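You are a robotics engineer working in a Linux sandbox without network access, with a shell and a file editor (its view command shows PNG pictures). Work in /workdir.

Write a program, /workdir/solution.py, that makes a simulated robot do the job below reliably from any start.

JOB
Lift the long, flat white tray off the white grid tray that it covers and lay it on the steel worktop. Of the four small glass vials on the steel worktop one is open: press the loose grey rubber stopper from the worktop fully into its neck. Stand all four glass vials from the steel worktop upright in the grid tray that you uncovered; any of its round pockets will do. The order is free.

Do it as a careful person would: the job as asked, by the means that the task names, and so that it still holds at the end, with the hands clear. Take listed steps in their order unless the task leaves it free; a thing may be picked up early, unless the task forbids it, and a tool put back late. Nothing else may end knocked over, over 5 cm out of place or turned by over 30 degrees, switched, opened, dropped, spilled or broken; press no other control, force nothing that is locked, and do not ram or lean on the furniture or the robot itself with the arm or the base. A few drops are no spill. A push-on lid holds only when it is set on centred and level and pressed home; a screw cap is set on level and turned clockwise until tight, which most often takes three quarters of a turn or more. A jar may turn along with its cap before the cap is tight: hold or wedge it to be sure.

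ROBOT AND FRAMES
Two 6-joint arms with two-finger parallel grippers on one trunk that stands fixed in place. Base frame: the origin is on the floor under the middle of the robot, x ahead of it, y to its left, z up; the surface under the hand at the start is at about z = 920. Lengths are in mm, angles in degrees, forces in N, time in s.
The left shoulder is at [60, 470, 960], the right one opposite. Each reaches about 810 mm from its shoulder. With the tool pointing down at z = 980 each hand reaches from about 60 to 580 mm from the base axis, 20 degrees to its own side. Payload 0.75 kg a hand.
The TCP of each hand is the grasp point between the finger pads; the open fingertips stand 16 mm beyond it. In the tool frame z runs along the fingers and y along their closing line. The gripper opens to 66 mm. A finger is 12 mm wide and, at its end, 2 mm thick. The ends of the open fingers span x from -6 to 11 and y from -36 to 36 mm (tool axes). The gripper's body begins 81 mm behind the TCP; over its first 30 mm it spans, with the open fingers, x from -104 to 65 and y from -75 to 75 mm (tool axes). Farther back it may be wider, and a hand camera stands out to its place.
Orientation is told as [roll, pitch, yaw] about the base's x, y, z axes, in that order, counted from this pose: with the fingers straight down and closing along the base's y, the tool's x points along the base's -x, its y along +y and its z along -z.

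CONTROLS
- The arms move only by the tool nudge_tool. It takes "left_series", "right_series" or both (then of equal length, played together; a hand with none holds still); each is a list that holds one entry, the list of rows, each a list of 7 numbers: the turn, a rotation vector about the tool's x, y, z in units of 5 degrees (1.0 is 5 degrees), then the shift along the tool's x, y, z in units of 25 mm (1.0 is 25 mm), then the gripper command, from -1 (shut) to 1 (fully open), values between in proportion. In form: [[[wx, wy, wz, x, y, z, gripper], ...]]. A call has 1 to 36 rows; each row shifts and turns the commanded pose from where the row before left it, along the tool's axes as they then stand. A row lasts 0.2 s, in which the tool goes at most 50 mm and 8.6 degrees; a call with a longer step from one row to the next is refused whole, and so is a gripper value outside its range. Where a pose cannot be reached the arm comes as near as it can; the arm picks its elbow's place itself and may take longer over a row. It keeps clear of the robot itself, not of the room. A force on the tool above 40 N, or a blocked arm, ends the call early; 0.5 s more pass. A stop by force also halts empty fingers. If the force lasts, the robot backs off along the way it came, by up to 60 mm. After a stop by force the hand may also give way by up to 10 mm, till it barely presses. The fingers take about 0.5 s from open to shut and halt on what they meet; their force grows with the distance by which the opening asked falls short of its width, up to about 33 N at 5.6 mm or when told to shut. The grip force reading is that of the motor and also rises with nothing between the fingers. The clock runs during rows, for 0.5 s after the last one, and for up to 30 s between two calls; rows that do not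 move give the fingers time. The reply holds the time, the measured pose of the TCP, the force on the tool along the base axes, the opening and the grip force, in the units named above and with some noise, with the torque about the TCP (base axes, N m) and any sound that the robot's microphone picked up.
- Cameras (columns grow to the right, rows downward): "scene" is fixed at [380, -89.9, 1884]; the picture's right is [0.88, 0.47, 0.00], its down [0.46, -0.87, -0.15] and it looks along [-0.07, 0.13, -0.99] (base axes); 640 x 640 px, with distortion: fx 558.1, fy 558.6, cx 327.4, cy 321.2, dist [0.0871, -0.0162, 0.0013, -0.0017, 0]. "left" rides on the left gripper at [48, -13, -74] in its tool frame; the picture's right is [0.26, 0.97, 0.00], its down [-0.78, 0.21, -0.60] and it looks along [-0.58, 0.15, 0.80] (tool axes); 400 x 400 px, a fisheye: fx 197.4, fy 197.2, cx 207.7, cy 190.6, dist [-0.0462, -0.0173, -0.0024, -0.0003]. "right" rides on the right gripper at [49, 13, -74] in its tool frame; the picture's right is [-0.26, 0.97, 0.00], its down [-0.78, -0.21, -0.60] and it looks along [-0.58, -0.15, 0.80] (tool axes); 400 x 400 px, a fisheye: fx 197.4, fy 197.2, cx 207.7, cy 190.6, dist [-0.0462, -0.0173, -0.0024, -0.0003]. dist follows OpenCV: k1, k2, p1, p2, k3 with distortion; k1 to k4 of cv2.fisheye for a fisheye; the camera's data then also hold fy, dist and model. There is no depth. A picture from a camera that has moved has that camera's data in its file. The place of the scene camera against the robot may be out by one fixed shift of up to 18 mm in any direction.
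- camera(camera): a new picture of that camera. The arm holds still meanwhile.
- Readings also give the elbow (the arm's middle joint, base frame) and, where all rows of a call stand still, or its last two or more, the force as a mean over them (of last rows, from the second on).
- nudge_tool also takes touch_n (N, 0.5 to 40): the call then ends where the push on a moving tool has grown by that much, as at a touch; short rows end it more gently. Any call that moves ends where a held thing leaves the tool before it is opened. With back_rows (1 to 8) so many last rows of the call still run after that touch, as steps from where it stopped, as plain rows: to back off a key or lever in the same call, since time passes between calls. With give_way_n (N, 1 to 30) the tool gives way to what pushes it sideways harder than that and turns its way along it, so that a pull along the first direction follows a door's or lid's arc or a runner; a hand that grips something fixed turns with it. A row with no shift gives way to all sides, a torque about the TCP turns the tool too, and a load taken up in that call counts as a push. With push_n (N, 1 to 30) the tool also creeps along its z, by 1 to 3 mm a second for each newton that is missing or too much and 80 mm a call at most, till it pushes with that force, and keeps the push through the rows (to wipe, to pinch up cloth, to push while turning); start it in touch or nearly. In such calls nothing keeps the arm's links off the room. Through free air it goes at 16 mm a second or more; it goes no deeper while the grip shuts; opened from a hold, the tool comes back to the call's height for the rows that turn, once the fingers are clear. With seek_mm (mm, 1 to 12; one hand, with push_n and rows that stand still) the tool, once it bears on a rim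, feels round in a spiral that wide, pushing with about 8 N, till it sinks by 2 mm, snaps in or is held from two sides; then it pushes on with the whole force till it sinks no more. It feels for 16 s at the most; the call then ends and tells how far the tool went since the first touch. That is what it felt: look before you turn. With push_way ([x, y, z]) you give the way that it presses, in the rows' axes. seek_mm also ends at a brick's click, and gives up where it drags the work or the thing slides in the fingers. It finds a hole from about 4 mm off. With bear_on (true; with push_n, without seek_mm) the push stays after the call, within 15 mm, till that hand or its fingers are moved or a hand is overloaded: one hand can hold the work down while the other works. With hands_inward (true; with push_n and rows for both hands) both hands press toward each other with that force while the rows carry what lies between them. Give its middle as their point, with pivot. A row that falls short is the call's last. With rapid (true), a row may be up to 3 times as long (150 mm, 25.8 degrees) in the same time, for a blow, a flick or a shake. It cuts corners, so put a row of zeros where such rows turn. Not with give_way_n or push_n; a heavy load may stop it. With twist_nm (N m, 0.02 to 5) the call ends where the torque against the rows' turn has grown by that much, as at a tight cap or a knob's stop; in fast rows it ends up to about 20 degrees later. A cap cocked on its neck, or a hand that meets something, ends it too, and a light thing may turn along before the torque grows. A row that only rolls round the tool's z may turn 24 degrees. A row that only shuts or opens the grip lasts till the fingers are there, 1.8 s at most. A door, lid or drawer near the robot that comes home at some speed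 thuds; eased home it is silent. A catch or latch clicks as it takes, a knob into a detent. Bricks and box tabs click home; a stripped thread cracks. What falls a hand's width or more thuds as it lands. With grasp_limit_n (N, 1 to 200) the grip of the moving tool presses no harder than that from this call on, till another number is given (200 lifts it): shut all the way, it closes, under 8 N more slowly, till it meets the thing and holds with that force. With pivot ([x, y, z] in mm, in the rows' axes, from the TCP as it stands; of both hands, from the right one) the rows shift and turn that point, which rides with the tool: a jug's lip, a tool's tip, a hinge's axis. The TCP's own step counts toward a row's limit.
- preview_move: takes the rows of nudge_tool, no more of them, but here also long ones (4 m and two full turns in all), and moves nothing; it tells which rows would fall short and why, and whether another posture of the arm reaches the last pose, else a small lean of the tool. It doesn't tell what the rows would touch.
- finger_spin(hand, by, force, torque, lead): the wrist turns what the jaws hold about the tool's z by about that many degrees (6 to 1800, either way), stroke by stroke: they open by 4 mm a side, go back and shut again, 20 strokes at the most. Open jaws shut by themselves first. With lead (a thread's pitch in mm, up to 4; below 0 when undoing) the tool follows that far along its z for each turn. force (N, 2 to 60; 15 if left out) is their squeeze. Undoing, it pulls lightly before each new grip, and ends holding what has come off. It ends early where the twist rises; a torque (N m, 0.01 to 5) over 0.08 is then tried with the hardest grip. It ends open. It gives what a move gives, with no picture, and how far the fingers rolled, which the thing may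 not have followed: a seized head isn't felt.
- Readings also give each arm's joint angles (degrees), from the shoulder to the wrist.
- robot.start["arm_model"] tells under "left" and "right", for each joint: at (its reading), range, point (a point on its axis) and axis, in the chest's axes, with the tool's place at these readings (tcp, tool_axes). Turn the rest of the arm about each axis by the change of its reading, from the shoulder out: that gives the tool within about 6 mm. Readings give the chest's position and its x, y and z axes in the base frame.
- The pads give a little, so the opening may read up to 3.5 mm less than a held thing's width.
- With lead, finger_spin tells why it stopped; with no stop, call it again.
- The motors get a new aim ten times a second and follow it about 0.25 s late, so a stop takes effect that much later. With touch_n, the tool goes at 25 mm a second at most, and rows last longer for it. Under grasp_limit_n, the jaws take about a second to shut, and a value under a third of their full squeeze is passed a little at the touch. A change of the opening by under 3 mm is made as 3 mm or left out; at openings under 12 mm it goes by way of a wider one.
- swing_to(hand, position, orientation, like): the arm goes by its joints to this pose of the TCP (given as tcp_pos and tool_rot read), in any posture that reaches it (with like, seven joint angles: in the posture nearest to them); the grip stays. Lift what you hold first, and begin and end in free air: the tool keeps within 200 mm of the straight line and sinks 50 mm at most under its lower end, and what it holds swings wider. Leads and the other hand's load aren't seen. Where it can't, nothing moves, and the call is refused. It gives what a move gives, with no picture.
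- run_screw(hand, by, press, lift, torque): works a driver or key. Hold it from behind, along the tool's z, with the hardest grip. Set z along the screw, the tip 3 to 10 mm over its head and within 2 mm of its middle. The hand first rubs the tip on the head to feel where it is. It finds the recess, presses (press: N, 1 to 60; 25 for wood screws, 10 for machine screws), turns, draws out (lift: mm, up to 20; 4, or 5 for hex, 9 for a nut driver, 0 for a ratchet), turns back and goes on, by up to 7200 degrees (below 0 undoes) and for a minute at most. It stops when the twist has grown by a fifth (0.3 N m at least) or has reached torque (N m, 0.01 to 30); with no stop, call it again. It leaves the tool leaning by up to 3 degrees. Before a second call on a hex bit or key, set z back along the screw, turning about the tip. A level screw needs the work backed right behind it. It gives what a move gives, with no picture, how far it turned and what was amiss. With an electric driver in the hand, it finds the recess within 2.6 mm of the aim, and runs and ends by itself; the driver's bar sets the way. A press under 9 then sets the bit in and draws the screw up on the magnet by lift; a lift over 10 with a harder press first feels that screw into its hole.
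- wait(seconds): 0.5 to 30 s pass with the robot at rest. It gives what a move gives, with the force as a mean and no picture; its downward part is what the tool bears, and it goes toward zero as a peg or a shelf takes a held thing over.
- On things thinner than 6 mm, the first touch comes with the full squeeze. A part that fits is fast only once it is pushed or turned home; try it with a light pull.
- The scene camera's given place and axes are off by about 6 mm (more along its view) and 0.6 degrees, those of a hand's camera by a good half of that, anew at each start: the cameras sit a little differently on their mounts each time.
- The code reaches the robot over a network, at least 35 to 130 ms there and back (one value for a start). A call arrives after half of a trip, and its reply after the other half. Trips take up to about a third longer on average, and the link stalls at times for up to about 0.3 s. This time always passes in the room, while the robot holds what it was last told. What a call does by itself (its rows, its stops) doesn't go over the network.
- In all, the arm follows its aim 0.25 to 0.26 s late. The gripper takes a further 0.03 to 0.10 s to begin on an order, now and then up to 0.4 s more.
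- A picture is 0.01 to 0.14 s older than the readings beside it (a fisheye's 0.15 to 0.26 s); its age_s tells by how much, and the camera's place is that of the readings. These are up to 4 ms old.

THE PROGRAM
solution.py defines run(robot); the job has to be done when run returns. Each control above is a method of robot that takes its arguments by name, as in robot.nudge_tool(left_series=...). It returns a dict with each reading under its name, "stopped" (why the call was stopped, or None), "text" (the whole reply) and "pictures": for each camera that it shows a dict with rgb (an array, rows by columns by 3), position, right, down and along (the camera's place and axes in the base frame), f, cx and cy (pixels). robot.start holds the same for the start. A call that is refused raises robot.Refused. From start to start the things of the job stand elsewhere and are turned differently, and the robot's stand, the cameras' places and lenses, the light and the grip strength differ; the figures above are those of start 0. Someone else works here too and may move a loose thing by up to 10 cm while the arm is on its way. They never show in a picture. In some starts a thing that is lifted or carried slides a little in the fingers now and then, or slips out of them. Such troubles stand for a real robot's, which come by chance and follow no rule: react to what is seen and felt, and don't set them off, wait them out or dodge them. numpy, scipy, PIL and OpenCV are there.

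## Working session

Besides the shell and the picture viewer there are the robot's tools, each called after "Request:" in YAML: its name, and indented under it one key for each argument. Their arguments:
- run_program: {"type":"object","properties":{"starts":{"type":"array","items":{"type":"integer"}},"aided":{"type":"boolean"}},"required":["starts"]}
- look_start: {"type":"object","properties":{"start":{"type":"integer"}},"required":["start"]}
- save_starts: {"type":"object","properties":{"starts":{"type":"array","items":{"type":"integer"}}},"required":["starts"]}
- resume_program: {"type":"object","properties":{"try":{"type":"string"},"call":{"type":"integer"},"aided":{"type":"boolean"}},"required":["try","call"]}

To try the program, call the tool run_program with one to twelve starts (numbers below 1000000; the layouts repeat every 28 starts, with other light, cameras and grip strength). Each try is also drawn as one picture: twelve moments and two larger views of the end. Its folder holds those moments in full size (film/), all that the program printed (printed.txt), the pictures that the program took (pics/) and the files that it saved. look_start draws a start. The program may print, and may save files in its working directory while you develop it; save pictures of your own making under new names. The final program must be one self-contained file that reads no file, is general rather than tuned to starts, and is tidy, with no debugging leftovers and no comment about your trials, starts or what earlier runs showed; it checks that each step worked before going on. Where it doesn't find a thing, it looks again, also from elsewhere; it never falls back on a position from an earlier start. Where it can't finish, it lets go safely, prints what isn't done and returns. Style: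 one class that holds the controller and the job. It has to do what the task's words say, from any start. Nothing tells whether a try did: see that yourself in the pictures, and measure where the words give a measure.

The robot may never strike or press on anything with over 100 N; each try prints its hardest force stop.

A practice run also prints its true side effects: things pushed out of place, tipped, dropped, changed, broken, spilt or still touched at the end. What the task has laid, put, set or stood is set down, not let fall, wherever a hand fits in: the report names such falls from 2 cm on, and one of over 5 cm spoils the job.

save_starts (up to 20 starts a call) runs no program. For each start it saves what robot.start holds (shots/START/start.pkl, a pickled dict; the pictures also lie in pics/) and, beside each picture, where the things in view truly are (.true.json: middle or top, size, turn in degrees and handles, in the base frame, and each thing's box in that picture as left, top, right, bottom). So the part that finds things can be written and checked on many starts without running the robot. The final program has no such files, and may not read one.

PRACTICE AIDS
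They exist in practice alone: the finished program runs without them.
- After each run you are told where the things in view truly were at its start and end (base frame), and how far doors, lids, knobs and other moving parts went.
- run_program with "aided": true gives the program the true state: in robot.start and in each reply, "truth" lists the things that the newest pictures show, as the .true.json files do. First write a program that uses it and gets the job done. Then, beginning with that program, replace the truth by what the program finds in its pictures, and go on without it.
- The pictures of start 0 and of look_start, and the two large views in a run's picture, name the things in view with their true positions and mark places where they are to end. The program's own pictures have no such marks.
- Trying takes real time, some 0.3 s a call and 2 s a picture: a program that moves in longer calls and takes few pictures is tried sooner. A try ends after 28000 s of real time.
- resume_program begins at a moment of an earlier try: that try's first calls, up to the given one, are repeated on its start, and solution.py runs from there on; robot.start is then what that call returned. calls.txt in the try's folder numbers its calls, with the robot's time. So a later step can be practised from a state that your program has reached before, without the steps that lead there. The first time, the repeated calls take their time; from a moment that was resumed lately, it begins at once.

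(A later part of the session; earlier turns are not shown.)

```bash
cd /workdir; wc -l src/*; cat src/00_head.py src/10_motion.py
```

```text
   64 src/00_head.py
  306 src/10_motion.py
  224 src/20_eyes.py
  198 src/30_things.py
  185 src/40_plan.py
  475 src/50_job.py
 1452 total
"""Uncover the grid tray, stopper the open vial and stand all four vials in the grid.

Lengths are in mm and poses are 4x4 matrices in the base frame. The arms' readings are off by
some degrees, so each arm is first calibrated on the grid tray's pockets and each hand camera on
its own fingers. Things are found from above, then measured from close by just before use.
"""
from itertools import chain, product
from types import SimpleNamespace

import cv2
import numpy as np
from scipy import ndimage, optimize
from scipy.spatial.transform import Rotation

HANDS = ("left", "right")
UP = np.array([0.0, 0.0, 1.0])
JOINTS = [0, 1, 3, 4, 5, 6]
WAIST, SHOULDER, ELBOW, FOREARM, WRIST, ROLL = range(6)
# How far a joint's aim lies from the joint while it turns backward and forward (degrees).
SLACK = [[-0.22, -2.5, -0.4, -0.25, -0.38, -0.3], [0.22, -0.4, 0.5, 0.25, 0.38, 0.3]]
SHAKE = [0.6, 0, 0, 0, 1.2, 0]
ARM_LENGTH = 594.0
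WRIST_CENTRE = np.array([0.0, 0.0, -200.0])
FULL_OPENING = 66.0
# Cross-sections of a finger in the tool frame: z, x from and to, y from and to beyond the opening.
FINGER = np.array([[16.7, -1.1, 8.5, 0, 2.8], [-6, -9.3, 13, 2.2, 12.1], [-22, -15, 15, 3.8, 22],
                   [-36, -20, 17, 5.2, 32], [-50, -25, 19, 6.6, 44], [-66, -31, 22, 8.2, 48]])
FINGERTIPS = np.array([3.6, 0.0, 16.7])
FINGER_TAPER = 0.1

WORKTOP = 920.0
WORK_CENTRE, WORK_HALF = np.array([450.0, 50.0]), np.array([250.0, 670.0])
# The worktop is free of machinery this far beyond the grid's middle.
WORKTOP_DEPTH = 170.0
TRAVEL_HEIGHT = WORKTOP + 100
GRID_HALF, GRID_HEIGHT = np.array([116.0, 110.0]), 28.0
GRID_TOP, GRID_YAWS = WORKTOP + GRID_HEIGHT, range(-88, 90, 4)
TRAY_HALF, TRAY_HEIGHT, TRAY_RIM, TRAY_WALL = np.array([47.0, 161.0]), 18.0, 9.5, 20.0
POCKETS = np.array([[36.4 * row, 32.5 * (column - 2.5), 0] for row in range(-2, 3) for column in range(6)])
POCKET_RADIUS, POCKET_DEPTH = 14.4, 16.0
OPEN, CLOSED, STOPPER, TRAY, NECK = "open vial", "stoppered vial", "stopper", "white tray", "open vial's neck"
KINDS = OPEN, CLOSED, STOPPER
AT_START, AT_END = {OPEN: 1, CLOSED: 3, STOPPER: 1}, {OPEN: 0, CLOSED: 4, STOPPER: 0}
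VIAL_RADIUS, VIAL_HEIGHT = 12.5, 48.0
STOPPER_RADIUS, STOPPER_HEIGHT, FLANGE = 9.5, 10.0, 3.0
HEIGHT = {OPEN: VIAL_HEIGHT, CLOSED: VIAL_HEIGHT + FLANGE, STOPPER: STOPPER_HEIGHT, TRAY: TRAY_HEIGHT}
# How high above its foot the fingertips take a thing, and their opening around it and on it.
GRIP = {OPEN: 22.0, CLOSED: 22.0, STOPPER: 6.3, TRAY: 5.0}
AROUND = {OPEN: 40.0, CLOSED: 40.0, STOPPER: 34.0, TRAY: 42.0}
SQUEEZE = {OPEN: 9.0, CLOSED: 9.0, STOPPER: 11.0, TRAY: 13.0}
# A stopper that only rests in the neck stands this much higher than one that is pressed home.
PROUD = 2.0
# How a dropped vial may rest: its tilt, its middle's height, and from and to how far its ends lie outside the grid.
RESTS = [(93, 11, -2, 300), (57, 22, -20, 0), (93, 39, -120, -8), (70, 39, -120, -8), (45, 40, -120, -8),
         (0, 36, -120, 0), (0, 52, -120, 0)]
# The fingers' opening around a toppled vial, which may lie close beside something.
NARROW = 32.0
# Views of the grid for calibration: swing and least lean (degrees), and distance.
VIEWPOINTS = [(0, 20, 135), (-30, 20, 110), (25, 15, 125), (-15, 10, 100), (10, 35, 120)]
ROUNDS, SETBACKS = 30, 8

Setback = RuntimeError


class VialJob:
    """The controller of both arms, the eyes, and the steps of the job."""

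    def __init__(self, robot):
        self.robot = robot
        self.reading = robot.start
        self.arms = {hand: self.describe_arm(hand) for hand in HANDS}
        self.scene_correction = np.eye(4)
        self.grid = self.tray = None
        self.things, self.mistaken, self.used_pockets = [], [], []
        self.bare_view = self.stoppered = None
        self.snapped, self.setbacks = False, 0

    @property
    def worktop(self):
        return self.grid[2, 3] - GRID_HEIGHT

    # ---------------------------------------------------------------- geometry

    @staticmethod
    def turn(vector):
        return cv2.Rodrigues(np.asarray(vector, float))[0]

    @staticmethod
    def turn_vector(matrix):
        return Rotation.from_matrix(matrix).as_rotvec()

    @staticmethod
    def pose(position, axes):
        u, _, vt = np.linalg.svd(np.asarray(axes, float))
        result = np.eye(4)
        result[:3, :3], result[:3, 3] = u @ vt, position
        return result

    @staticmethod
    def apply(pose, points):
        return np.asarray(points, float) @ pose[:3, :3].T + pose[:3, 3]

    @staticmethod
    def shifted(pose, by):
        result = pose.copy()
        result[:3, 3] += by
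        return result

    def tool_pose(self, point, heading, lean, local=(0, 0, 0)):
        """The pose that leans the fingers towards `heading` and puts their `local` at `point`."""
        axes = Rotation.from_euler("yz", [-lean, heading], degrees=True).as_matrix() * [-1, 1, -1]
        return self.pose(np.asarray(point, float) - axes @ local, axes)

    def between(self, start, goal, share):
        turn = self.turn_vector(goal[:3, :3] @ start[:3, :3].T)
        position = start[:3, 3] + share * (goal[:3, 3] - start[:3, 3])
        return self.pose(position, self.turn(share * turn) @ start[:3, :3])

    def gap(self, start, goal):
        """The distance (mm) and the angle (degrees) between two poses."""
        angle = np.linalg.norm(self.turn_vector(goal[:3, :3] @ start[:3, :3].T))
        return np.linalg.norm(goal[:3, 3] - start[:3, 3]), np.degrees(angle)

    # ---------------------------------------------------------------- kinematics

    def describe_arm(self, hand):
        model = self.reading["arm_model"][hand]
        chest = np.array(self.reading["chest position"])
        axes = np.array(model["axis"])[JOINTS]
        tool = self.pose(chest + model["tcp"], np.transpose(model["tool_axes"]))
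        camera = np.linalg.inv(tool) @ self.camera_pose(self.reading["pictures"][hand])
        return SimpleNamespace(
            hand=hand, rest=np.radians(model["at"])[JOINTS], limits=np.radians(model["range"])[JOINTS],
            points=chest + np.array(model["point"])[JOINTS], tool=tool,
            axes=axes / np.linalg.norm(axes, axis=1, keepdims=True), camera=camera, mount=camera,
            mount_by_fingers=camera, offsets=np.zeros(6), slack=np.radians(SLACK), aim=None, opening=FULL_OPENING,
            sightings=[], load=None)

    def camera_pose(self, picture):
        return self.pose(picture["position"],
                         np.transpose([picture["right"], picture["down"], picture["along"]]))

    def forward(self, arm, angles):
        """The tool's pose and the Jacobian at these joint angles."""
        frame = np.eye(4)
        points, axes = np.zeros((6, 3)), np.zeros((6, 3))
        for j in range(6):
            points[j], axes[j] = self.apply(frame, arm.points[j]), frame[:3, :3] @ arm.axes[j]
            link = np.eye(4)
            link[:3, :3] = self.turn(arm.axes[j] * (angles[j] - arm.rest[j]))
            link[:3, 3] = arm.points[j] - link[:3, :3] @ arm.points[j]
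            frame = frame @ link
        tool = frame @ arm.tool
        return tool, np.vstack([np.cross(axes, tool[:3, 3] - points).T, axes.T])

    def inverse(self, arm, goal, angles):
        """The joint angles near `angles` that give this pose, or None."""
        angles = np.array(angles)
        for _ in range(40):
            tool, jacobian = self.forward(arm, angles)
            error = np.r_[goal[:3, 3] - tool[:3, 3], self.turn_vector(goal[:3, :3] @ tool[:3, :3].T)]
            if np.abs(error[:3]).max() < 0.01 and np.abs(error[3:]).max() < 1e-4:
                return angles
            step = np.linalg.lstsq(jacobian, error, rcond=None)[0]
            angles += step * min(1.0, 0.25 / np.abs(step).max())
        return None

    def read_angles(self, arm):
        """The joint angles as read, made finer with the tool's read pose."""
        coarse = np.radians(self.reading[f"{arm.hand}_joint angles"])[JOINTS]
        axes = Rotation.from_euler("xyz", self.reading[f"{arm.hand}_tool_rot"], degrees=True).as_matrix()
        fine = self.inverse(arm, self.pose(self.reading[f"{arm.hand}_tcp_pos"], axes * [-1, 1, -1]), coarse)
        return coarse if fine is None else fine

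    def angles(self, arm):
        """The true joint angles."""
        return self.read_angles(arm) + arm.offsets

    def where(self, arm):
        """The tool's true pose."""
        return self.forward(arm, self.angles(arm))[0]

    def tool_point(self, arm, angles, local):
        """Where the tool's point `local` is at these angles, and how each joint moves it."""
        tool, jacobian = self.forward(arm, angles)
        point = self.apply(tool, local)
        return point, jacobian[:3] + np.cross(jacobian[3:].T, point - tool[:3, 3]).T

    def at_height(self, arm, angles, local, height):
        """These angles with the shoulder turned until the tool's point `local` is at `height`."""
        angles = angles.copy()
        for _ in range(3):
            point, jacobian = self.tool_point(arm, angles, local)
            angles[SHOULDER] += (height - point[2]) / jacobian[2, SHOULDER]
        return angles

    @staticmethod
    def bearing(arm, point):
        """The direction from the shoulder to a point, in degrees."""
        return np.degrees(np.arctan2(*(point - arm.points[SHOULDER])[1::-1]))

    def solve(self, arm, goal):
        """True joint angles for this pose that are well inside the arm's ranges, or None."""
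        if np.linalg.norm(self.apply(goal, WRIST_CENTRE) - arm.points[SHOULDER]) > ARM_LENGTH:
            return None
        angles = np.radians([0.0, 25, 55, 0, 85, 0])
        swing = self.bearing(arm, goal[:3, 3]) - self.bearing(arm, arm.tool[:3, 3])
        angles[WAIST] = arm.rest[WAIST] + np.radians(swing) * arm.axes[WAIST, 2]
        angles = self.inverse(arm, goal, angles)
        if angles is None:
            return None
        read, room = angles - arm.offsets, np.radians([5, 5, 28, 80, 125, 60])
        inside = (read > arm.limits[:, 0] + room).all() and (read < arm.limits[:, 1] - np.radians(5)).all()
        return angles if inside else None

    # ---------------------------------------------------------------- motion

    def send(self, arm, aims, grips=None, **options):
        """Command a row for each of these joint aims; False if the arm was stopped."""
        rows, last = [], self.forward(arm, arm.aim)[0]
        for aim, opening in zip(aims, grips or [arm.opening] * len(aims)):
            goal = self.forward(arm, aim)[0]
            distance, angle = self.gap(last, goal)
            parts, start = int(max(distance / 48, angle / 8.2)) + 1, last
            for part in range(1, parts + 1):
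                stop = self.between(start, goal, part / parts)
                step = np.linalg.inv(last) @ stop
                rows.append([*np.degrees(self.turn_vector(step[:3, :3])) / 5, *step[:3, 3] / 25,
                             2 * opening / FULL_OPENING - 1])
                last = stop
            arm.aim, arm.opening = aim.copy(), opening
        for first in range(0, len(rows), 36):
            series = {f"{arm.hand}_series": [np.array(rows[first:first + 36]).tolist()]}
            self.reading = self.robot.nudge_tool(**series, **options)
            self.snapped |= "snap" in self.reading["text"]
            if self.reading["stopped"] or "out of reach" in self.reading["text"]:
                self.relax(arm)
                return False
        return True

    def relax(self, arm):
        """Put the aim amid each joint's slack, where the arm stands still and presses on nothing."""
        arm.aim = self.read_angles(arm) + arm.slack.mean(axis=0)
        goal = self.forward(arm, arm.aim)[0]
        angles = Rotation.from_matrix(goal[:3, :3] * [-1, 1, -1]).as_euler("xyz", degrees=True)
        self.reading = self.robot.swing_to(hand=arm.hand, position=goal[:3, 3].tolist(),
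                                           orientation=angles.tolist())

    def grip(self, arm, *openings):
        """Order these openings one after the other; gives the width that the fingers reach."""
        openings = [*openings, openings[-1], openings[-1]]
        self.send(arm, [arm.aim] * len(openings), openings)
        return self.width(arm)

    def width(self, arm):
        return self.reading[f"{arm.hand}_gripper_width"]

    def follow(self, arm, path):
        """Lead the joints along `path`, taking up their slack, and leave them relaxed at its end."""
        path = np.vstack([self.angles(arm), path]) - arm.offsets
        middle = arm.slack.mean(axis=0)
        leads, run, lead = [], np.zeros(6), middle
        for step in np.diff(path, axis=0):
            moving = np.abs(step) > np.radians(0.004)
            lead = np.where(moving, np.where(step > 0, arm.slack[1], arm.slack[0]), lead)
            run = np.where(step * run < 0, step, run + step)
            leads.append(lead)
        aims = [path[0] + (leads[0] + 2 * middle) / 3, path[0] + (5 * leads[0] + middle) / 6]
        aims += list(path[1:] + leads)
        aims += [aims[-1], path[-1] + (lead + middle) / 2, path[-1] + middle]
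        if not self.send(arm, aims):
            raise Setback("the arm was stopped on its way")
        missed = np.clip(path[-1] - self.read_angles(arm), -0.01, 0.01) * (np.abs(run) > np.radians(2))
        arm.slack += 0.2 * missed

    def shares(self, start, goal, speed):
        """How far along a smooth move between two poses each row is, at `speed` mm a row."""
        distance, angle = self.gap(start, goal)
        count = int(1.5 * max(distance / speed, angle / 7)) + 3
        return (1 - np.cos(np.pi * np.arange(1, count + 1) / count)) / 2

    def carry(self, arm, goal, speed=22.0):
        """Move the tool in a straight line to this pose."""
        path = [self.angles(arm)]
        start = self.forward(arm, path[0])[0]
        for share in self.shares(start, goal, speed):
            path.append(self.inverse(arm, self.between(start, goal, share), path[-1]))
            if path[-1] is None:
                raise Setback("a straight move leaves the arm's reach")
        self.follow(arm, path[1:])

    def travel(self, arm, goal):
        """Go to these joint angles: up first, then across above everything, and down last."""
        def lifted(angles):
            height = self.tool_point(arm, angles, FINGERTIPS)[0][2]
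            return self.at_height(arm, angles, FINGERTIPS, max(height, TRAVEL_HEIGHT))

        start, path = self.angles(arm), []
        corners = [start, lifted(start), lifted(goal), goal]
        for leg, (first, last) in enumerate(zip(corners, corners[1:])):
            if np.abs(last - first).max() > 1e-3:
                shares = self.shares(self.forward(arm, first)[0], self.forward(arm, last)[0], 36 if leg == 1 else 20)
                steps = [first + share * (last - first) for share in shares]
                path += [lifted(step) for step in steps] if leg == 1 else steps
        if path:
            self.follow(arm, path)

    def park(self):
        """Draw both hands back, clear of the worktop and of the view from above."""
        for arm in self.arms.values():
            spot = np.array([130.0, np.sign(arm.points[SHOULDER, 1]) * 230, WORKTOP + 200])
            if np.linalg.norm(self.where(arm)[:3, 3] - spot) > 30:
                self.travel(arm, self.solve(arm, self.tool_pose(spot, self.bearing(arm, spot), 0)))
                self.relax(arm)

    def line_up(self, arm, local, target, tolerance=0.5):
        """Shift the hand until lowering it would bring the tool's point `local` onto `target`.

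        The waist and the wrist do the shifting, with a dying shake that frees them from friction.
        Each try ends a little off at random, so later tries correct less and ask for less.
        """
        joints, tries = [WAIST, WRIST], np.zeros(6)
        base = self.read_angles(arm) + arm.slack.mean(axis=0)
        for attempt in range(12):
            landing, jacobian = self.tool_point(arm, self.at_height(arm, self.angles(arm), local, target[2]), local)
            miss, allowed = (target - landing)[:2], tolerance + 0.08 * attempt
            if np.linalg.norm(miss) < allowed:
                return
            change = np.zeros(6)
            change[joints] = np.linalg.solve(jacobian[:2, joints], miss)
            needed = np.abs(change) * np.linalg.norm(jacobian[:2], axis=0) > 0.7 * allowed
            if not needed.any():
                return
            tries += needed
            base = base + needed * change * np.where(tries > 1, 0.5, 1.0)
            aim, shake = np.where(needed, base, arm.aim), np.radians(SHAKE) * needed
            self.send(arm, [aim + shake * (1 - row / 8) * (-1) ** row for row in range(9)])
        raise Setback("the hand could not be lined up")

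    def go_to_height(self, arm, local, height, tolerance=0.6, wary=9.0):
        """Raise or lower the tool's point `local` by the shoulder alone, which hardly shifts it.

        The last `wary` mm of a way down go in small steps and end at a light touch.
        Gives by how much the point stays above `height`.
        """
        def remaining():
            point, jacobian = self.tool_point(arm, self.angles(arm), local)
            return point[2] - height, -jacobian[2, SHOULDER]

        above, lever = remaining()
        down, goal = above > 0, arm.aim.copy()
        lead = arm.slack[int(down), SHOULDER]
        step, free_lag = max(0, above - wary) if down else above, lead * lever + 7
        goal[SHOULDER] = self.read_angles(arm)[SHOULDER] + lead
        for _ in range(20 if down else 4):
            if (above if down else -above) < tolerance:
                break
            goal[SHOULDER] += step / lever
            count = int(abs(goal - arm.aim)[SHOULDER] * lever / 6) + 2
            shares = np.sin(np.pi / 2 * np.arange(1, count + 1) / count)
            if not self.send(arm, [arm.aim + share * (goal - arm.aim) for share in shares]):
                break
            before, (above, lever) = above, remaining()
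            lag = (goal - self.read_angles(arm))[SHOULDER] * lever
            if 1 < step <= 2.5 and before - above > 0.75 * step:
                free_lag = lag
            if down and lag > free_lag + 4:
                break
            step = min(2.5, above)
        return remaining()[0]
```

```bash
cd /workdir; cat src/20_eyes.py src/30_things.py
```

```text
    # ---------------------------------------------------------------- pictures

    def look(self, arm=None):
        """A new picture from this arm's camera, or from above, with the camera's true pose."""
        name = arm.hand if arm else "scene"
        if arm:
            self.reading = self.robot.wait(seconds=0.5)
        picture = self.robot.camera(camera=name)["pictures"][name]
        gray = picture["rgb"].astype(np.float32).mean(axis=2)
        view = SimpleNamespace(picture=picture, arm=arm, pose=self.camera_pose(picture),
                               gray=cv2.GaussianBlur(gray, (0, 0), 0.6), clear=np.ones_like(gray))
        if arm:
            view.angles, view.opening = self.read_angles(arm), self.width(arm)
            view.tool = self.forward(arm, view.angles + arm.offsets)[0]
            view.pose = view.tool @ arm.mount
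            view.clear = self.clear_part(view)
        else:
            view.pose = self.scene_correction @ view.pose
        slope = cv2.Sobel(view.gray, -1, 1, 0, scale=0.125) + 1j * cv2.Sobel(view.gray, -1, 0, 1, scale=0.125)
        faint = np.maximum(2.5, cv2.GaussianBlur(view.gray, (0, 0), 8) / 40)
        grain = slope ** 2 / (np.abs(slope) ** 2 + faint ** 2) * view.clear
        view.grain = np.dstack([grain.real, grain.imag]).astype(np.float32)
        view.edges = np.abs(grain).astype(np.float32)
        burnt = cv2.erode(view.gray, np.ones((3, 3))) > 245
        view.legible, view.white = view.clear * ~burnt, np.percentile(view.gray, 98) * (1 + 2 * burnt.mean())
        return view

    def project(self, view, points, pose=None):
        """The pixels of these points as complex numbers, column + 1j * row."""
        pose = view.pose if pose is None else pose
        local = (points - pose[:3, 3]) @ pose[:3, :3]
        across, depth = local[..., 0] + 1j * local[..., 1], local[..., 2]
        lens = view.picture
        k = lens["dist"]
        if lens["model"] == "fisheye":
            radius = np.abs(across) + 1e-9
            angle = np.minimum(np.arctan2(radius, depth), 1.5)
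            flat = across / radius * angle * np.polyval([*k[3::-1], 1], angle ** 2)
        else:
            flat = across / depth
            square, skew = np.abs(flat) ** 2, k[3] + 1j * k[2]
            flat = flat * np.polyval([k[4], k[1], k[0], 1], square) + 2 * skew * square + np.conj(skew) * flat ** 2
        return lens["f"] * flat.real + lens["cx"] + 1j * (lens["fy"] * flat.imag + lens["cy"])

    @staticmethod
    def sample(image, pixels):
        """The image's values at these pixels, 0 outside it."""
        count = pixels.size
        table = np.resize(pixels.astype(np.complex64), (count // 1024 + 1, 1024))
        values = cv2.remap(image, table.view(np.float32).reshape(-1, 1024, 2), None, cv2.INTER_LINEAR)
        return values.reshape(table.size, -1)[:count].reshape(pixels.shape + image.shape[2:])

    def clear_part(self, view):
        """1 where a hand's picture shows the room, 0 on the fingers and outside the lens."""
        clear = np.zeros_like(view.gray)
        cv2.circle(clear, (round(view.picture["cx"]), round(view.picture["cy"])), 192, 1, -1)
        for side in (-1, 1):
            for near, far in zip(FINGER[:-1], FINGER[1:]):
                corners = self.finger_corners(np.array([near, far]), view.opening, side)
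                pixels = self.project(view, corners.reshape(-1, 3), view.arm.mount)
                hull = cv2.convexHull(np.round(np.c_[pixels.real, pixels.imag]).astype(np.int32))
                cv2.fillConvexPoly(clear, hull, 0)
        return cv2.erode(clear, np.ones((3, 3)))

    @staticmethod
    def finger_corners(sections, opening, side):
        """The corners, in the tool frame, of these cross-sections of one finger."""
        corners = np.stack([sections[:, [x, y, 0]] for x in (1, 2) for y in (3, 4)], axis=1)
        return (corners + [0, opening / 2, 0]) * [1, side, 1]

    # ---------------------------------------------------------------- outlines

    @staticmethod
    def arc(radius, height, count, first=0, last=360):
        """Short strokes (count x 2 ends x 3) along a level circle, counter-clockwise."""
        angles = np.radians(first + (last - first) * (np.arange(count) + 0.5) / count)[:, None] + [-0.02, 0.02]
        return np.stack([radius * np.cos(angles), radius * np.sin(angles), np.full_like(angles, height)], axis=-1)

    @staticmethod
    def line(start, end, count):
        """Short strokes (count x 2 ends x 3) along a straight line."""
        shares = ((np.arange(count) + 0.5) / count)[:, None, None] + np.array([[-0.005], [0.005]])
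        return np.asarray(start, float) + shares * np.subtract(end, start)

    def likeness(self, view, strokes):
        """How well edges in the picture run along each of these strokes, from -1 to 1."""
        ends = self.project(view, strokes)
        way = ends[..., 1] - ends[..., 0]
        way = (way / (np.abs(way) + 1e-9)) ** 2
        grain = self.sample(view.grain, ends.mean(axis=-1))
        return -grain[..., 0] * way.real - grain[..., 1] * way.imag

    def snap(self, view, ends, reach, mask):
        """The edge next to each projected stroke that is brighter on the stroke's right."""
        way = ends[:, 1] - ends[:, 0]
        middles, normals = ends.mean(axis=1), 1j * way / np.abs(way)
        steps = np.arange(-reach - 1, reach + 1.01, 0.25)
        pixels = middles[:, None] + steps * normals[:, None]
        profile = self.sample(view.gray, pixels)
        rise = profile[:, 4:] - profile[:, :-4]
        best = rise[:, 2:-2].argmax(axis=1) + 2
        before, peak, after = (rise[np.arange(len(rise)), best + step] for step in (-2, 0, 2))
        offset = steps[best + 2] + np.clip(0.25 * (before - after) / (before - 2 * peak + after - 1e-6), -0.5, 0.5)
        found = (peak > 6) & (peak >= before) & (peak >= after) & (self.sample(mask, pixels).min(axis=1) > 0.5)
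        return middles + offset * normals, normals, found

    def fit_edges(self, view, ends_at, spread, reaches, mask=None):
        """Fit the numbers, expected within `spread` of 0, from which `ends_at` projects an outline.

        Gives the numbers and which strokes then lie on an edge.
        """
        spread = np.r_[spread, 0.4]
        scaled = np.zeros(len(spread))
        for reach in reaches:
            edges, normals, found = self.snap(view, ends_at((scaled * spread)[:-1]), reach,
                                              view.clear if mask is None else mask)

            def misses(trial):
                *numbers, blur = trial * spread
                return ((ends_at(np.array(numbers)).mean(axis=1) - edges) / normals).real + blur

            for _ in range(3):
                miss = misses(scaled)
                slopes = np.stack([misses(scaled + step) - miss for step in 1e-3 * np.eye(len(spread))], axis=1) * 1e3
                weights = found / (1 + (miss / (reach / 3)) ** 2) / 0.3
                scaled -= np.linalg.solve(slopes.T * weights @ slopes + np.eye(len(spread)),
                                          slopes.T @ (weights * miss) + scaled)
        return (scaled * spread)[:-1], found & (np.abs(misses(scaled)) < 0.7)

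    def nudged(self, pose, change, about):
        """`pose` turned about a point by change[3:] (radians) and shifted by change[:3]."""
        turn = self.turn(change[3:])
        return self.pose(about + turn @ (pose[:3, 3] - about) + change[:3], turn @ pose[:3, :3])

    # ---------------------------------------------------------------- the grid and calibration

    def spot_grid(self, view, near, span, tilts, yaws):
        """Search the picture for the pattern of pockets; gives the grid's pose as it appears."""
        pitch, best = 2.5, (0.0, None)
        xs, ys = (np.arange(-half - 125, half + 125, pitch) for half in span)
        plane = np.stack(np.meshgrid(xs, ys, [0.0], indexing="ij"), axis=-1)[:, :, 0]
        within = (np.abs(plane[..., :2]) <= span).all(axis=-1)
        reachable = self.apply(near, plane)[..., 0] < WORK_CENTRE[0] + WORK_HALF[0]
        radii = np.hypot(*np.mgrid[-8:9, -8:9]) * pitch
        wall, rim = np.float32((radii > 8) & (radii < 13)), np.uint8(np.abs(radii - 16.3) < 1.3)
        for tilt in [(0, 0, 0, a, b, 0) for a in np.radians(tilts) for b in np.radians(tilts)]:
            frame = self.nudged(near, np.array(tilt), near[:3, 3])
            pixels = self.project(view, self.apply(frame, plane))
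            top = np.log(self.sample(view.gray, pixels) + 10)
            around = cv2.erode(cv2.dilate(top, np.ones((3, 3))), rim)
            pocket = np.clip(around - cv2.filter2D(top, -1, wall / wall.sum()), 0, 0.07)
            pocket *= reachable & (self.sample(view.clear, pixels) > 0.5)
            for yaw in np.radians(yaws):
                pattern = np.zeros((101, 101), np.float32)
                cells = np.round(POCKETS @ self.turn(yaw * UP).T / pitch).astype(int) + 50
                pattern[cells[:, 0], cells[:, 1]] = 1
                score = cv2.filter2D(cv2.GaussianBlur(pocket, (0, 0), 1), -1, pattern) * within
                cell = np.unravel_index(score.argmax(), score.shape)
                if score[cell] > best[0]:
                    best = score[cell], frame @ self.pose(plane[cell], self.turn(yaw * UP))
        return best[1]

    def fit_grid(self, view, guess, reaches=(6, 4, 3, 2, 1.5), least=7):
        """The grid's pose as it appears in this picture, from the rims of its pockets, or None."""
        if guess is None:
            return None
        rims = (POCKETS[:, None, None] + self.arc(POCKET_RADIUS, 0, 20)).reshape(-1, 2, 3)
        change, on_edge = self.fit_edges(
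            view, lambda c: self.project(view, self.apply(self.nudged(guess, c, guess[:3, 3]), rims)),
            [5, 5, 5] + [0.05 if view.arm else 0.01] * 3, reaches)
        view.pockets = on_edge.reshape(len(POCKETS), -1).mean(axis=1)
        return self.nudged(guess, change, guess[:3, 3]) if (view.pockets > 0.5).sum() >= least else None

    def finger_edges(self, opening):
        """Strokes along the fingers' outlines as a hand camera sees them, bright side right."""
        corners = np.array([[-18, 4.6, -30], [-2.8, 0.5, 12], [0.3, 0.07, 16.7], [5.6, 0.07, 16.7],
                            [8.9, 3.7, 14], [13, 12.1, -6]]) + [0, opening / 2, 0]
        strokes = np.vstack([self.line(*corners[i:i + 2], count) for i, count in ((0, 15), (2, 4), (4, 11))])
        return np.vstack([strokes[:, ::-1], strokes * [1, -1, 1]])

    def calibrate_mount(self, arm, views):
        """Find where the camera sits on the hand, from its fingers at several openings."""
        strokes = [self.finger_edges(view.opening) for view in views]
        shifts = np.stack(np.meshgrid(*[np.arange(-14, 14.1, 1.0)] * 3), axis=-1).reshape(-1, 3)
        score = -0.002 * (shifts ** 2).sum(axis=1)
        for view, edges in zip(views, strokes):
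            ends = self.project(view, edges[::2] - shifts[:, None, None], arm.camera)
            side = 2j * np.exp(1j * np.angle(ends[..., 1] - ends[..., 0]))
            bright, dark = (self.sample(view.gray, ends[..., 0] + sign * side) for sign in (1, -1))
            score += np.clip((bright - dark) / 60, -0.5, 1).sum(axis=1)
        start = self.shifted(arm.camera, shifts[score.argmax()])
        changes = []
        for view, edges in zip(views, strokes):
            change, on_edge = self.fit_edges(
                view, lambda c: self.project(view, edges, self.nudged(start, c, FINGERTIPS)),
                [2, 2, 2, 0.003, 0.003, 0.003], (3, 2, 1.5), mask=np.ones_like(view.gray))
            if min(on_edge[:30].sum(), on_edge[30:].sum()) >= 15:
                changes.append(change)
        if changes:
            arm.mount = arm.mount_by_fingers = self.nudged(start, np.median(changes, axis=0), FINGERTIPS)
        return bool(changes)

    def calibrate(self):
        """Fit the grid's pose, the joints' offsets and the cameras' mounts to all sightings."""
        arms = list(self.arms.values())
        spread = np.r_[np.radians([0.8, 0.5, 0.5, 3, 3, 3]), 0.3, 0.3, 0.3, np.radians([0.35] * 3)]

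        def misses(numbers):
            self.grid = self.pose([*numbers[:2], GRID_TOP + numbers[2]], self.turn(numbers[3] * UP))
            result = [[numbers[2] / 1.5], numbers[4:]]
            for arm, errors in zip(arms, numbers[4:].reshape(2, 12) * spread):
                arm.offsets, arm.mount = errors[:6], self.nudged(arm.mount_by_fingers, errors[6:], FINGERTIPS)
                for angles, camera in arm.sightings:
                    tool = self.forward(arm, angles + arm.offsets)[0]
                    error = np.linalg.inv(tool) @ self.grid @ camera @ np.linalg.inv(arm.mount)
                    result += [(self.apply(error, [0, 0, 80]) - [0, 0, 80]) / 0.5,
                               self.turn_vector(error[:3, :3]) / np.radians(0.25)]
            return np.concatenate(result)

        guess = np.r_[self.grid[:2, 3], 0, self.turn_vector(self.grid[:3, :3])[2], np.zeros(24)]
        best = optimize.least_squares(misses, guess, loss="soft_l1", f_scale=2, ftol=1e-4,
                                      x_scale=[1, 1, 1, 0.003] + [1] * 24)
        return misses(best.x)[25:]

    # ---------------------------------------------------------------- vials and the stopper

    def shape(self, kind, axis=UP):
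        """The outline of a round thing whose foot is the origin and whose x points at the camera."""
        def sides(bottom, top, count):
            return [self.line([0, y * bottom[0], bottom[1]], [0, y * top[0], top[1]], count) for y in (-1, 1)]

        def near(radius, height, count, span=90):
            return [self.arc(radius, height, count, -span, span)]

        def far(radius, height, count, span=90):
            return [self.arc(radius, height, count, 180 - span, 180 + span)]

        if kind == NECK:
            return np.vstack(sides((12.2, 22), (12.2, 31), 4) + near(8, 45, 10)
                             + far(6.5, 38, 8, 60) + far(10, 48, 6, 60))
        top, body = HEIGHT[kind], sides((12.2, 2), (12.2, 31), 6)
        if self.toppled(axis):
            return np.vstack(body + sides((11.8, 33), (8.3, 38), 4) + near(12.1, 0, 4, 50) + far(12.1, 0, 4, 50)
                             + near(9.8, 43, 4, 55) + near(9.5, top, 3, 55) + far(9.5, top, 3, 55))
        parts = [] if kind == STOPPER else body + near(12.1, 1, 13)
        if kind == OPEN:
            return np.vstack(parts + near(10, 44, 8) + far(10, 47.5, 8) + far(6.3, 48, 4))
        return np.vstack(parts + near(9.4, top - 2.4, 12) + far(9.25, top - 0.5, 12) + far(4.25, top, 3, 70))

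    @staticmethod
    def toppled(axis):
        return axis[2] < 0.85

    @staticmethod
    def facing(view, strokes, feet, axis=UP):
        """These strokes set on each foot along the axis, and turned towards the camera."""
        across = np.cross(axis, view.pose[:3, 3] - feet)
        across /= np.linalg.norm(across, axis=-1, keepdims=True)
        frames = np.stack(np.broadcast_arrays(np.cross(across, axis), across, axis), axis=-2)
        points = strokes.reshape(-1, 3) @ frames + feet[..., None, :]
        return points.reshape(points.shape[:-2] + strokes.shape)

    def rate(self, view, kind, feet, axis=UP):
        """How well a thing of this kind on each foot agrees with the picture; seen end on, it shows no sides."""
        strokes, sight = self.shape(kind, axis), feet - view.pose[:3, 3]
        slant = np.linalg.norm(np.cross(axis, sight), axis=-1) / np.linalg.norm(sight, axis=-1)
        weights = np.where(strokes[:, 0, 2] == strokes[:, 1, 2], 1, np.minimum(1, (slant[..., None] / 0.15) ** 2))
        return np.average(self.likeness(view, self.facing(view, strokes, feet, axis)), axis=-1, weights=weights)

    @staticmethod
    def lattice(centre, span, pitch):
        """Level points at this pitch within `span` (x and y) of the centre."""
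        xs, ys = (np.arange(-(half // pitch), half // pitch + 1) * pitch for half in np.broadcast_to(span, 2))
        return centre + np.stack(np.meshgrid(xs, ys, [0.0], indexing="ij"), axis=-1)[:, :, 0]

    def outside(self, pose, half, points):
        """How far these points lie outside a rectangle, seen from above."""
        return (np.abs(self.apply(np.linalg.inv(pose), points)[..., :2]) - half).max(axis=-1)

    def measure(self, views, kind, foot, span, axis=UP):
        """The foot within `span` of `foot` that fits these pictures best, and how well the last one fits.

        Several pictures also tell its height.
        """
        expected, rise = foot, 2.4 * (len(views) > 1)
        for reach, pitch in ((span, 0.6), (0.6, 0.2)):
            heights = np.arange(-rise, rise + 0.01, pitch)[:, None, None] * UP
            feet = (self.lattice(foot, reach + 0.01, pitch).reshape(-1, 3) + heights).reshape(-1, 3)
            scores = [self.rate(view, kind, feet, axis) for view in views]
            best = np.argmax(np.mean(scores, axis=0) - (feet - expected) ** 2 @ [0.0015, 0.0015, 0.02])
            foot, rise = feet[best], rise / 4
        return foot, scores[-1][best]

    def shades(self, view, image, foot, *arc, axis=UP):
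        """The image's values along an arc round the axis of a thing that stands on this foot."""
        return self.sample(image, self.project(view, self.facing(view, self.arc(*arc), foot, axis).mean(axis=1)))

    def doubt(self, view, kind, foot):
        """How much the shades of a thing, against those around it, speak against its kind."""
        top = HEIGHT[kind]
        around = np.median(self.shades(view, view.gray, foot, 30, top / 2, 24)) + 1
        light = np.sqrt(around * view.white)
        doubts = [self.shades(view, view.edges, foot, 30, top / 2, 24).mean() - 0.36]
        if kind == OPEN:
            doubts.append(1.5 * (0.67 - np.median(self.shades(view, view.gray, foot, 8, top, 12)) / light))
        else:
            doubts.append(1.5 * (np.percentile(self.shades(view, view.gray, foot, 6, top, 12), 90) / light - 0.53))
        if kind == STOPPER:
            doubts.append(0.7 - np.percentile(self.shades(view, view.gray, foot, 13, top - 1, 16), 20) / around)
        else:
            doubts.append(self.shades(view, view.gray, foot, 11, 2, 8, -80, 80).mean() / light - 0.68)
        return 2 * np.clip(doubts, 0, None).sum()

    def candidates(self, view, centre, span):
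        """What may be a vial or a stopper on the worktop within `span` of the centre, best first."""
        pitch, found = 1.2 if view.arm else 2.0, []
        feet = self.lattice(np.r_[centre[:2], self.worktop], span, pitch)
        free = (self.outside(self.grid, GRID_HALF, feet) > 6) & (self.outside(self.tray, TRAY_HALF, feet) > 6)
        free &= self.sample(cv2.blur(view.edges, (15, 15)), self.project(view, feet)) > (0 if view.arm else 0.14)
        batches = np.array_split(feet[free], free.sum() // 2000 + 1)
        for kind in KINDS:
            scores = np.zeros(free.shape)
            scores[free] = np.concatenate([self.rate(view, kind, batch) for batch in batches])
            for foot in feet[(scores == ndimage.maximum_filter(scores, 7)) & (scores > 0.35)]:
                foot, score = self.measure([view], kind, foot, pitch)
                score -= self.doubt(view, kind, foot)
                found.append(self.candidate(kind, foot, UP, score, 0.15 * (kind == STOPPER)))
        if self.setbacks and self.bare_view and not view.arm:
            found += self.fallen(view, OPEN) + self.fallen(view, CLOSED)
        return sorted([thing for thing in found if thing.score > 0.42], key=lambda thing: -thing.score)

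    def candidate(self, kind, foot, axis, score, handicap=0.0):
        """A loose thing; it counts for less each time that one was sought in vain at that place."""
        score -= 0.15 * sum(old.kind == kind and np.linalg.norm(foot - old.foot) < 6 for old in self.mistaken)
        return SimpleNamespace(kind=kind, foot=foot, axis=axis, level=foot[2] - self.worktop, pocket=None,
                               score=score, worth=score - 0.2 - handicap)

    def fallen(self, view, kind, possible):
        """The ways a vial may lie about or stand on the grid with its middle at a `possible` point, best first."""
        found = []
        for tilt, height, nearest, farthest in RESTS:
            in_pocket = height < GRID_HEIGHT + VIAL_HEIGHT / 2 and not tilt
            places = POCKETS if in_pocket else self.lattice(np.zeros(3), (240, 410), 2 - 0.6 * bool(view.arm)).reshape(-1, 3)
            middles = self.apply(self.grid, places + (height - GRID_HEIGHT) * UP)
            middles = middles[possible(middles)]
            for vial in self.stowed():
                middles = middles[np.linalg.norm((middles - vial.foot)[:, :2], axis=1) > 22]
            for heading in range(0, 360, 4 if tilt else 360):
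                axis = self.vial_axes(tilt, heading)[:, 2]
                ends = middles + np.multiply.outer([-0.5, 0.5], VIAL_HEIGHT * axis)[:, None]
                beyond = self.outside(self.grid, GRID_HALF, ends).min(axis=0)
                feet = ends[0, (nearest < beyond) & (beyond < farthest)]
                if len(feet):
                    foot, score = self.measure([view], kind, feet[self.rate(view, kind, feet, axis).argmax()], 1.8 + 2*(in_pocket and bool(view.arm)), axis)
                    cap = np.median(self.shades(view, view.gray, foot, 5, HEIGHT[kind] - 1.5, 12, axis=axis))
                    score -= 2 * max(0, cap / view.white - 0.48 + 0.1 * axis[2]) * (kind == CLOSED and not view.arm)
                    found.append(self.candidate(kind, foot, axis, score, 0.04 if in_pocket else 0.1))
        return sorted(found, key=lambda vial: -vial.worth)

    @staticmethod
    def vial_axes(tilt, heading):
        return Rotation.from_euler("yz", [tilt, heading], degrees=True).as_matrix()

    def find_things(self, view, centre, span):
        """Add to the known things those candidates that together make up the missing ones best."""
        def apart(*pair):
            one, other = (thing.foot + np.outer([0, 0.5, 1], HEIGHT[thing.kind] * thing.axis) for thing in pair)
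            size = np.abs(np.diff(self.project(view, one[0] + np.outer([0, 1], [18, 0, 0])))) * (not view.arm)
            return (np.linalg.norm(one[:, None] - other, axis=-1).min() > 20
                    and np.abs(self.project(view, one)[:, None] - self.project(view, other)).min() > size)

        sets = [[]]
        for new in self.candidates(view, centre, span)[:14]:
            sets += [chosen + [new] for chosen in sets if all(apart(new, old) for old in self.things + chosen)
                     and sum(old.kind == new.kind for old in chosen) < self.missing(new.kind)]
        self.things += max(sets, key=lambda chosen: sum(new.worth for new in chosen))

    def missing(self, kind):
        """How many things of this kind there are besides the known ones."""
        known = sum(thing.kind == kind for thing in self.things)
        return (AT_END if self.stoppered else AT_START)[kind] - known

    # ---------------------------------------------------------------- the white tray

    def tray_outline(self):
        strokes = []
        for inset, z, count in ((0, TRAY_HEIGHT, 8), (TRAY_RIM, TRAY_HEIGHT, 4), (TRAY_WALL, 11, 4)):
            x, y = TRAY_HALF - inset
            for sign in (-1, 1):
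                strokes += [self.line([sign * x, 10 - y, z], [sign * x, y - 10, z], 2 * count),
                            self.line([8 - x, sign * y, z], [x - 8, sign * y, z], count)]
        return np.vstack(strokes)

    def settled(self, tray):
        """The tray at this place and turn as it rests: on the grid, on the worktop, or from one to the other."""
        yaw = np.arctan2(tray[1, 0], tray[0, 0])
        level, length = self.pose([*tray[:2, 3], self.worktop], self.turn(yaw * UP)), TRAY_HALF[1]
        bottom = self.lattice(np.zeros(3), TRAY_HALF - 3, 2)
        borne = bottom[self.outside(self.grid, GRID_HALF, self.apply(level, bottom)) < 0, 1]
        if not len(borne):
            return level
        if borne.min() <= 0 <= borne.max():
            return self.shifted(level, GRID_HEIGHT * UP)
        edge = borne[np.abs(borne).argmin()]
        slope = GRID_HEIGHT / (abs(edge) + length)
        return level @ self.pose(slope * length * UP, self.turn([np.sign(edge) * slope, 0, 0]))

    def find_tray(self, view, near, span, turns):
        """The best pose of the tray's foot within `span` and `turns` degrees of `near`, and its fit."""
        outline = self.tray_outline()
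        for reach, pitch, turn, step in ((span, 2.5, turns, 1.5), (10, 2, 1.0, 1.0), (2.5, 0.8, 1.0, 0.5)):
            near = self.settled(near)
            feet, best = self.lattice(near[:3, 3], reach, pitch).reshape(-1, 3), (-1.0, near)
            for yaw in np.radians(np.arange(-turn, turn + 0.01, step)):
                axes = self.turn(yaw * UP) @ near[:3, :3]
                scores = self.likeness(view, feet[:, None, None] + outline @ axes.T).mean(axis=-1)
                if scores.max() > best[0]:
                    best = scores.max(), self.pose(feet[scores.argmax()], axes)
            near = best[1]
        shown = self.sample(view.legible, self.project(view, self.apply(near, outline))).mean()
        return self.settled(near), best[0] / max(shown, 0.15)
```

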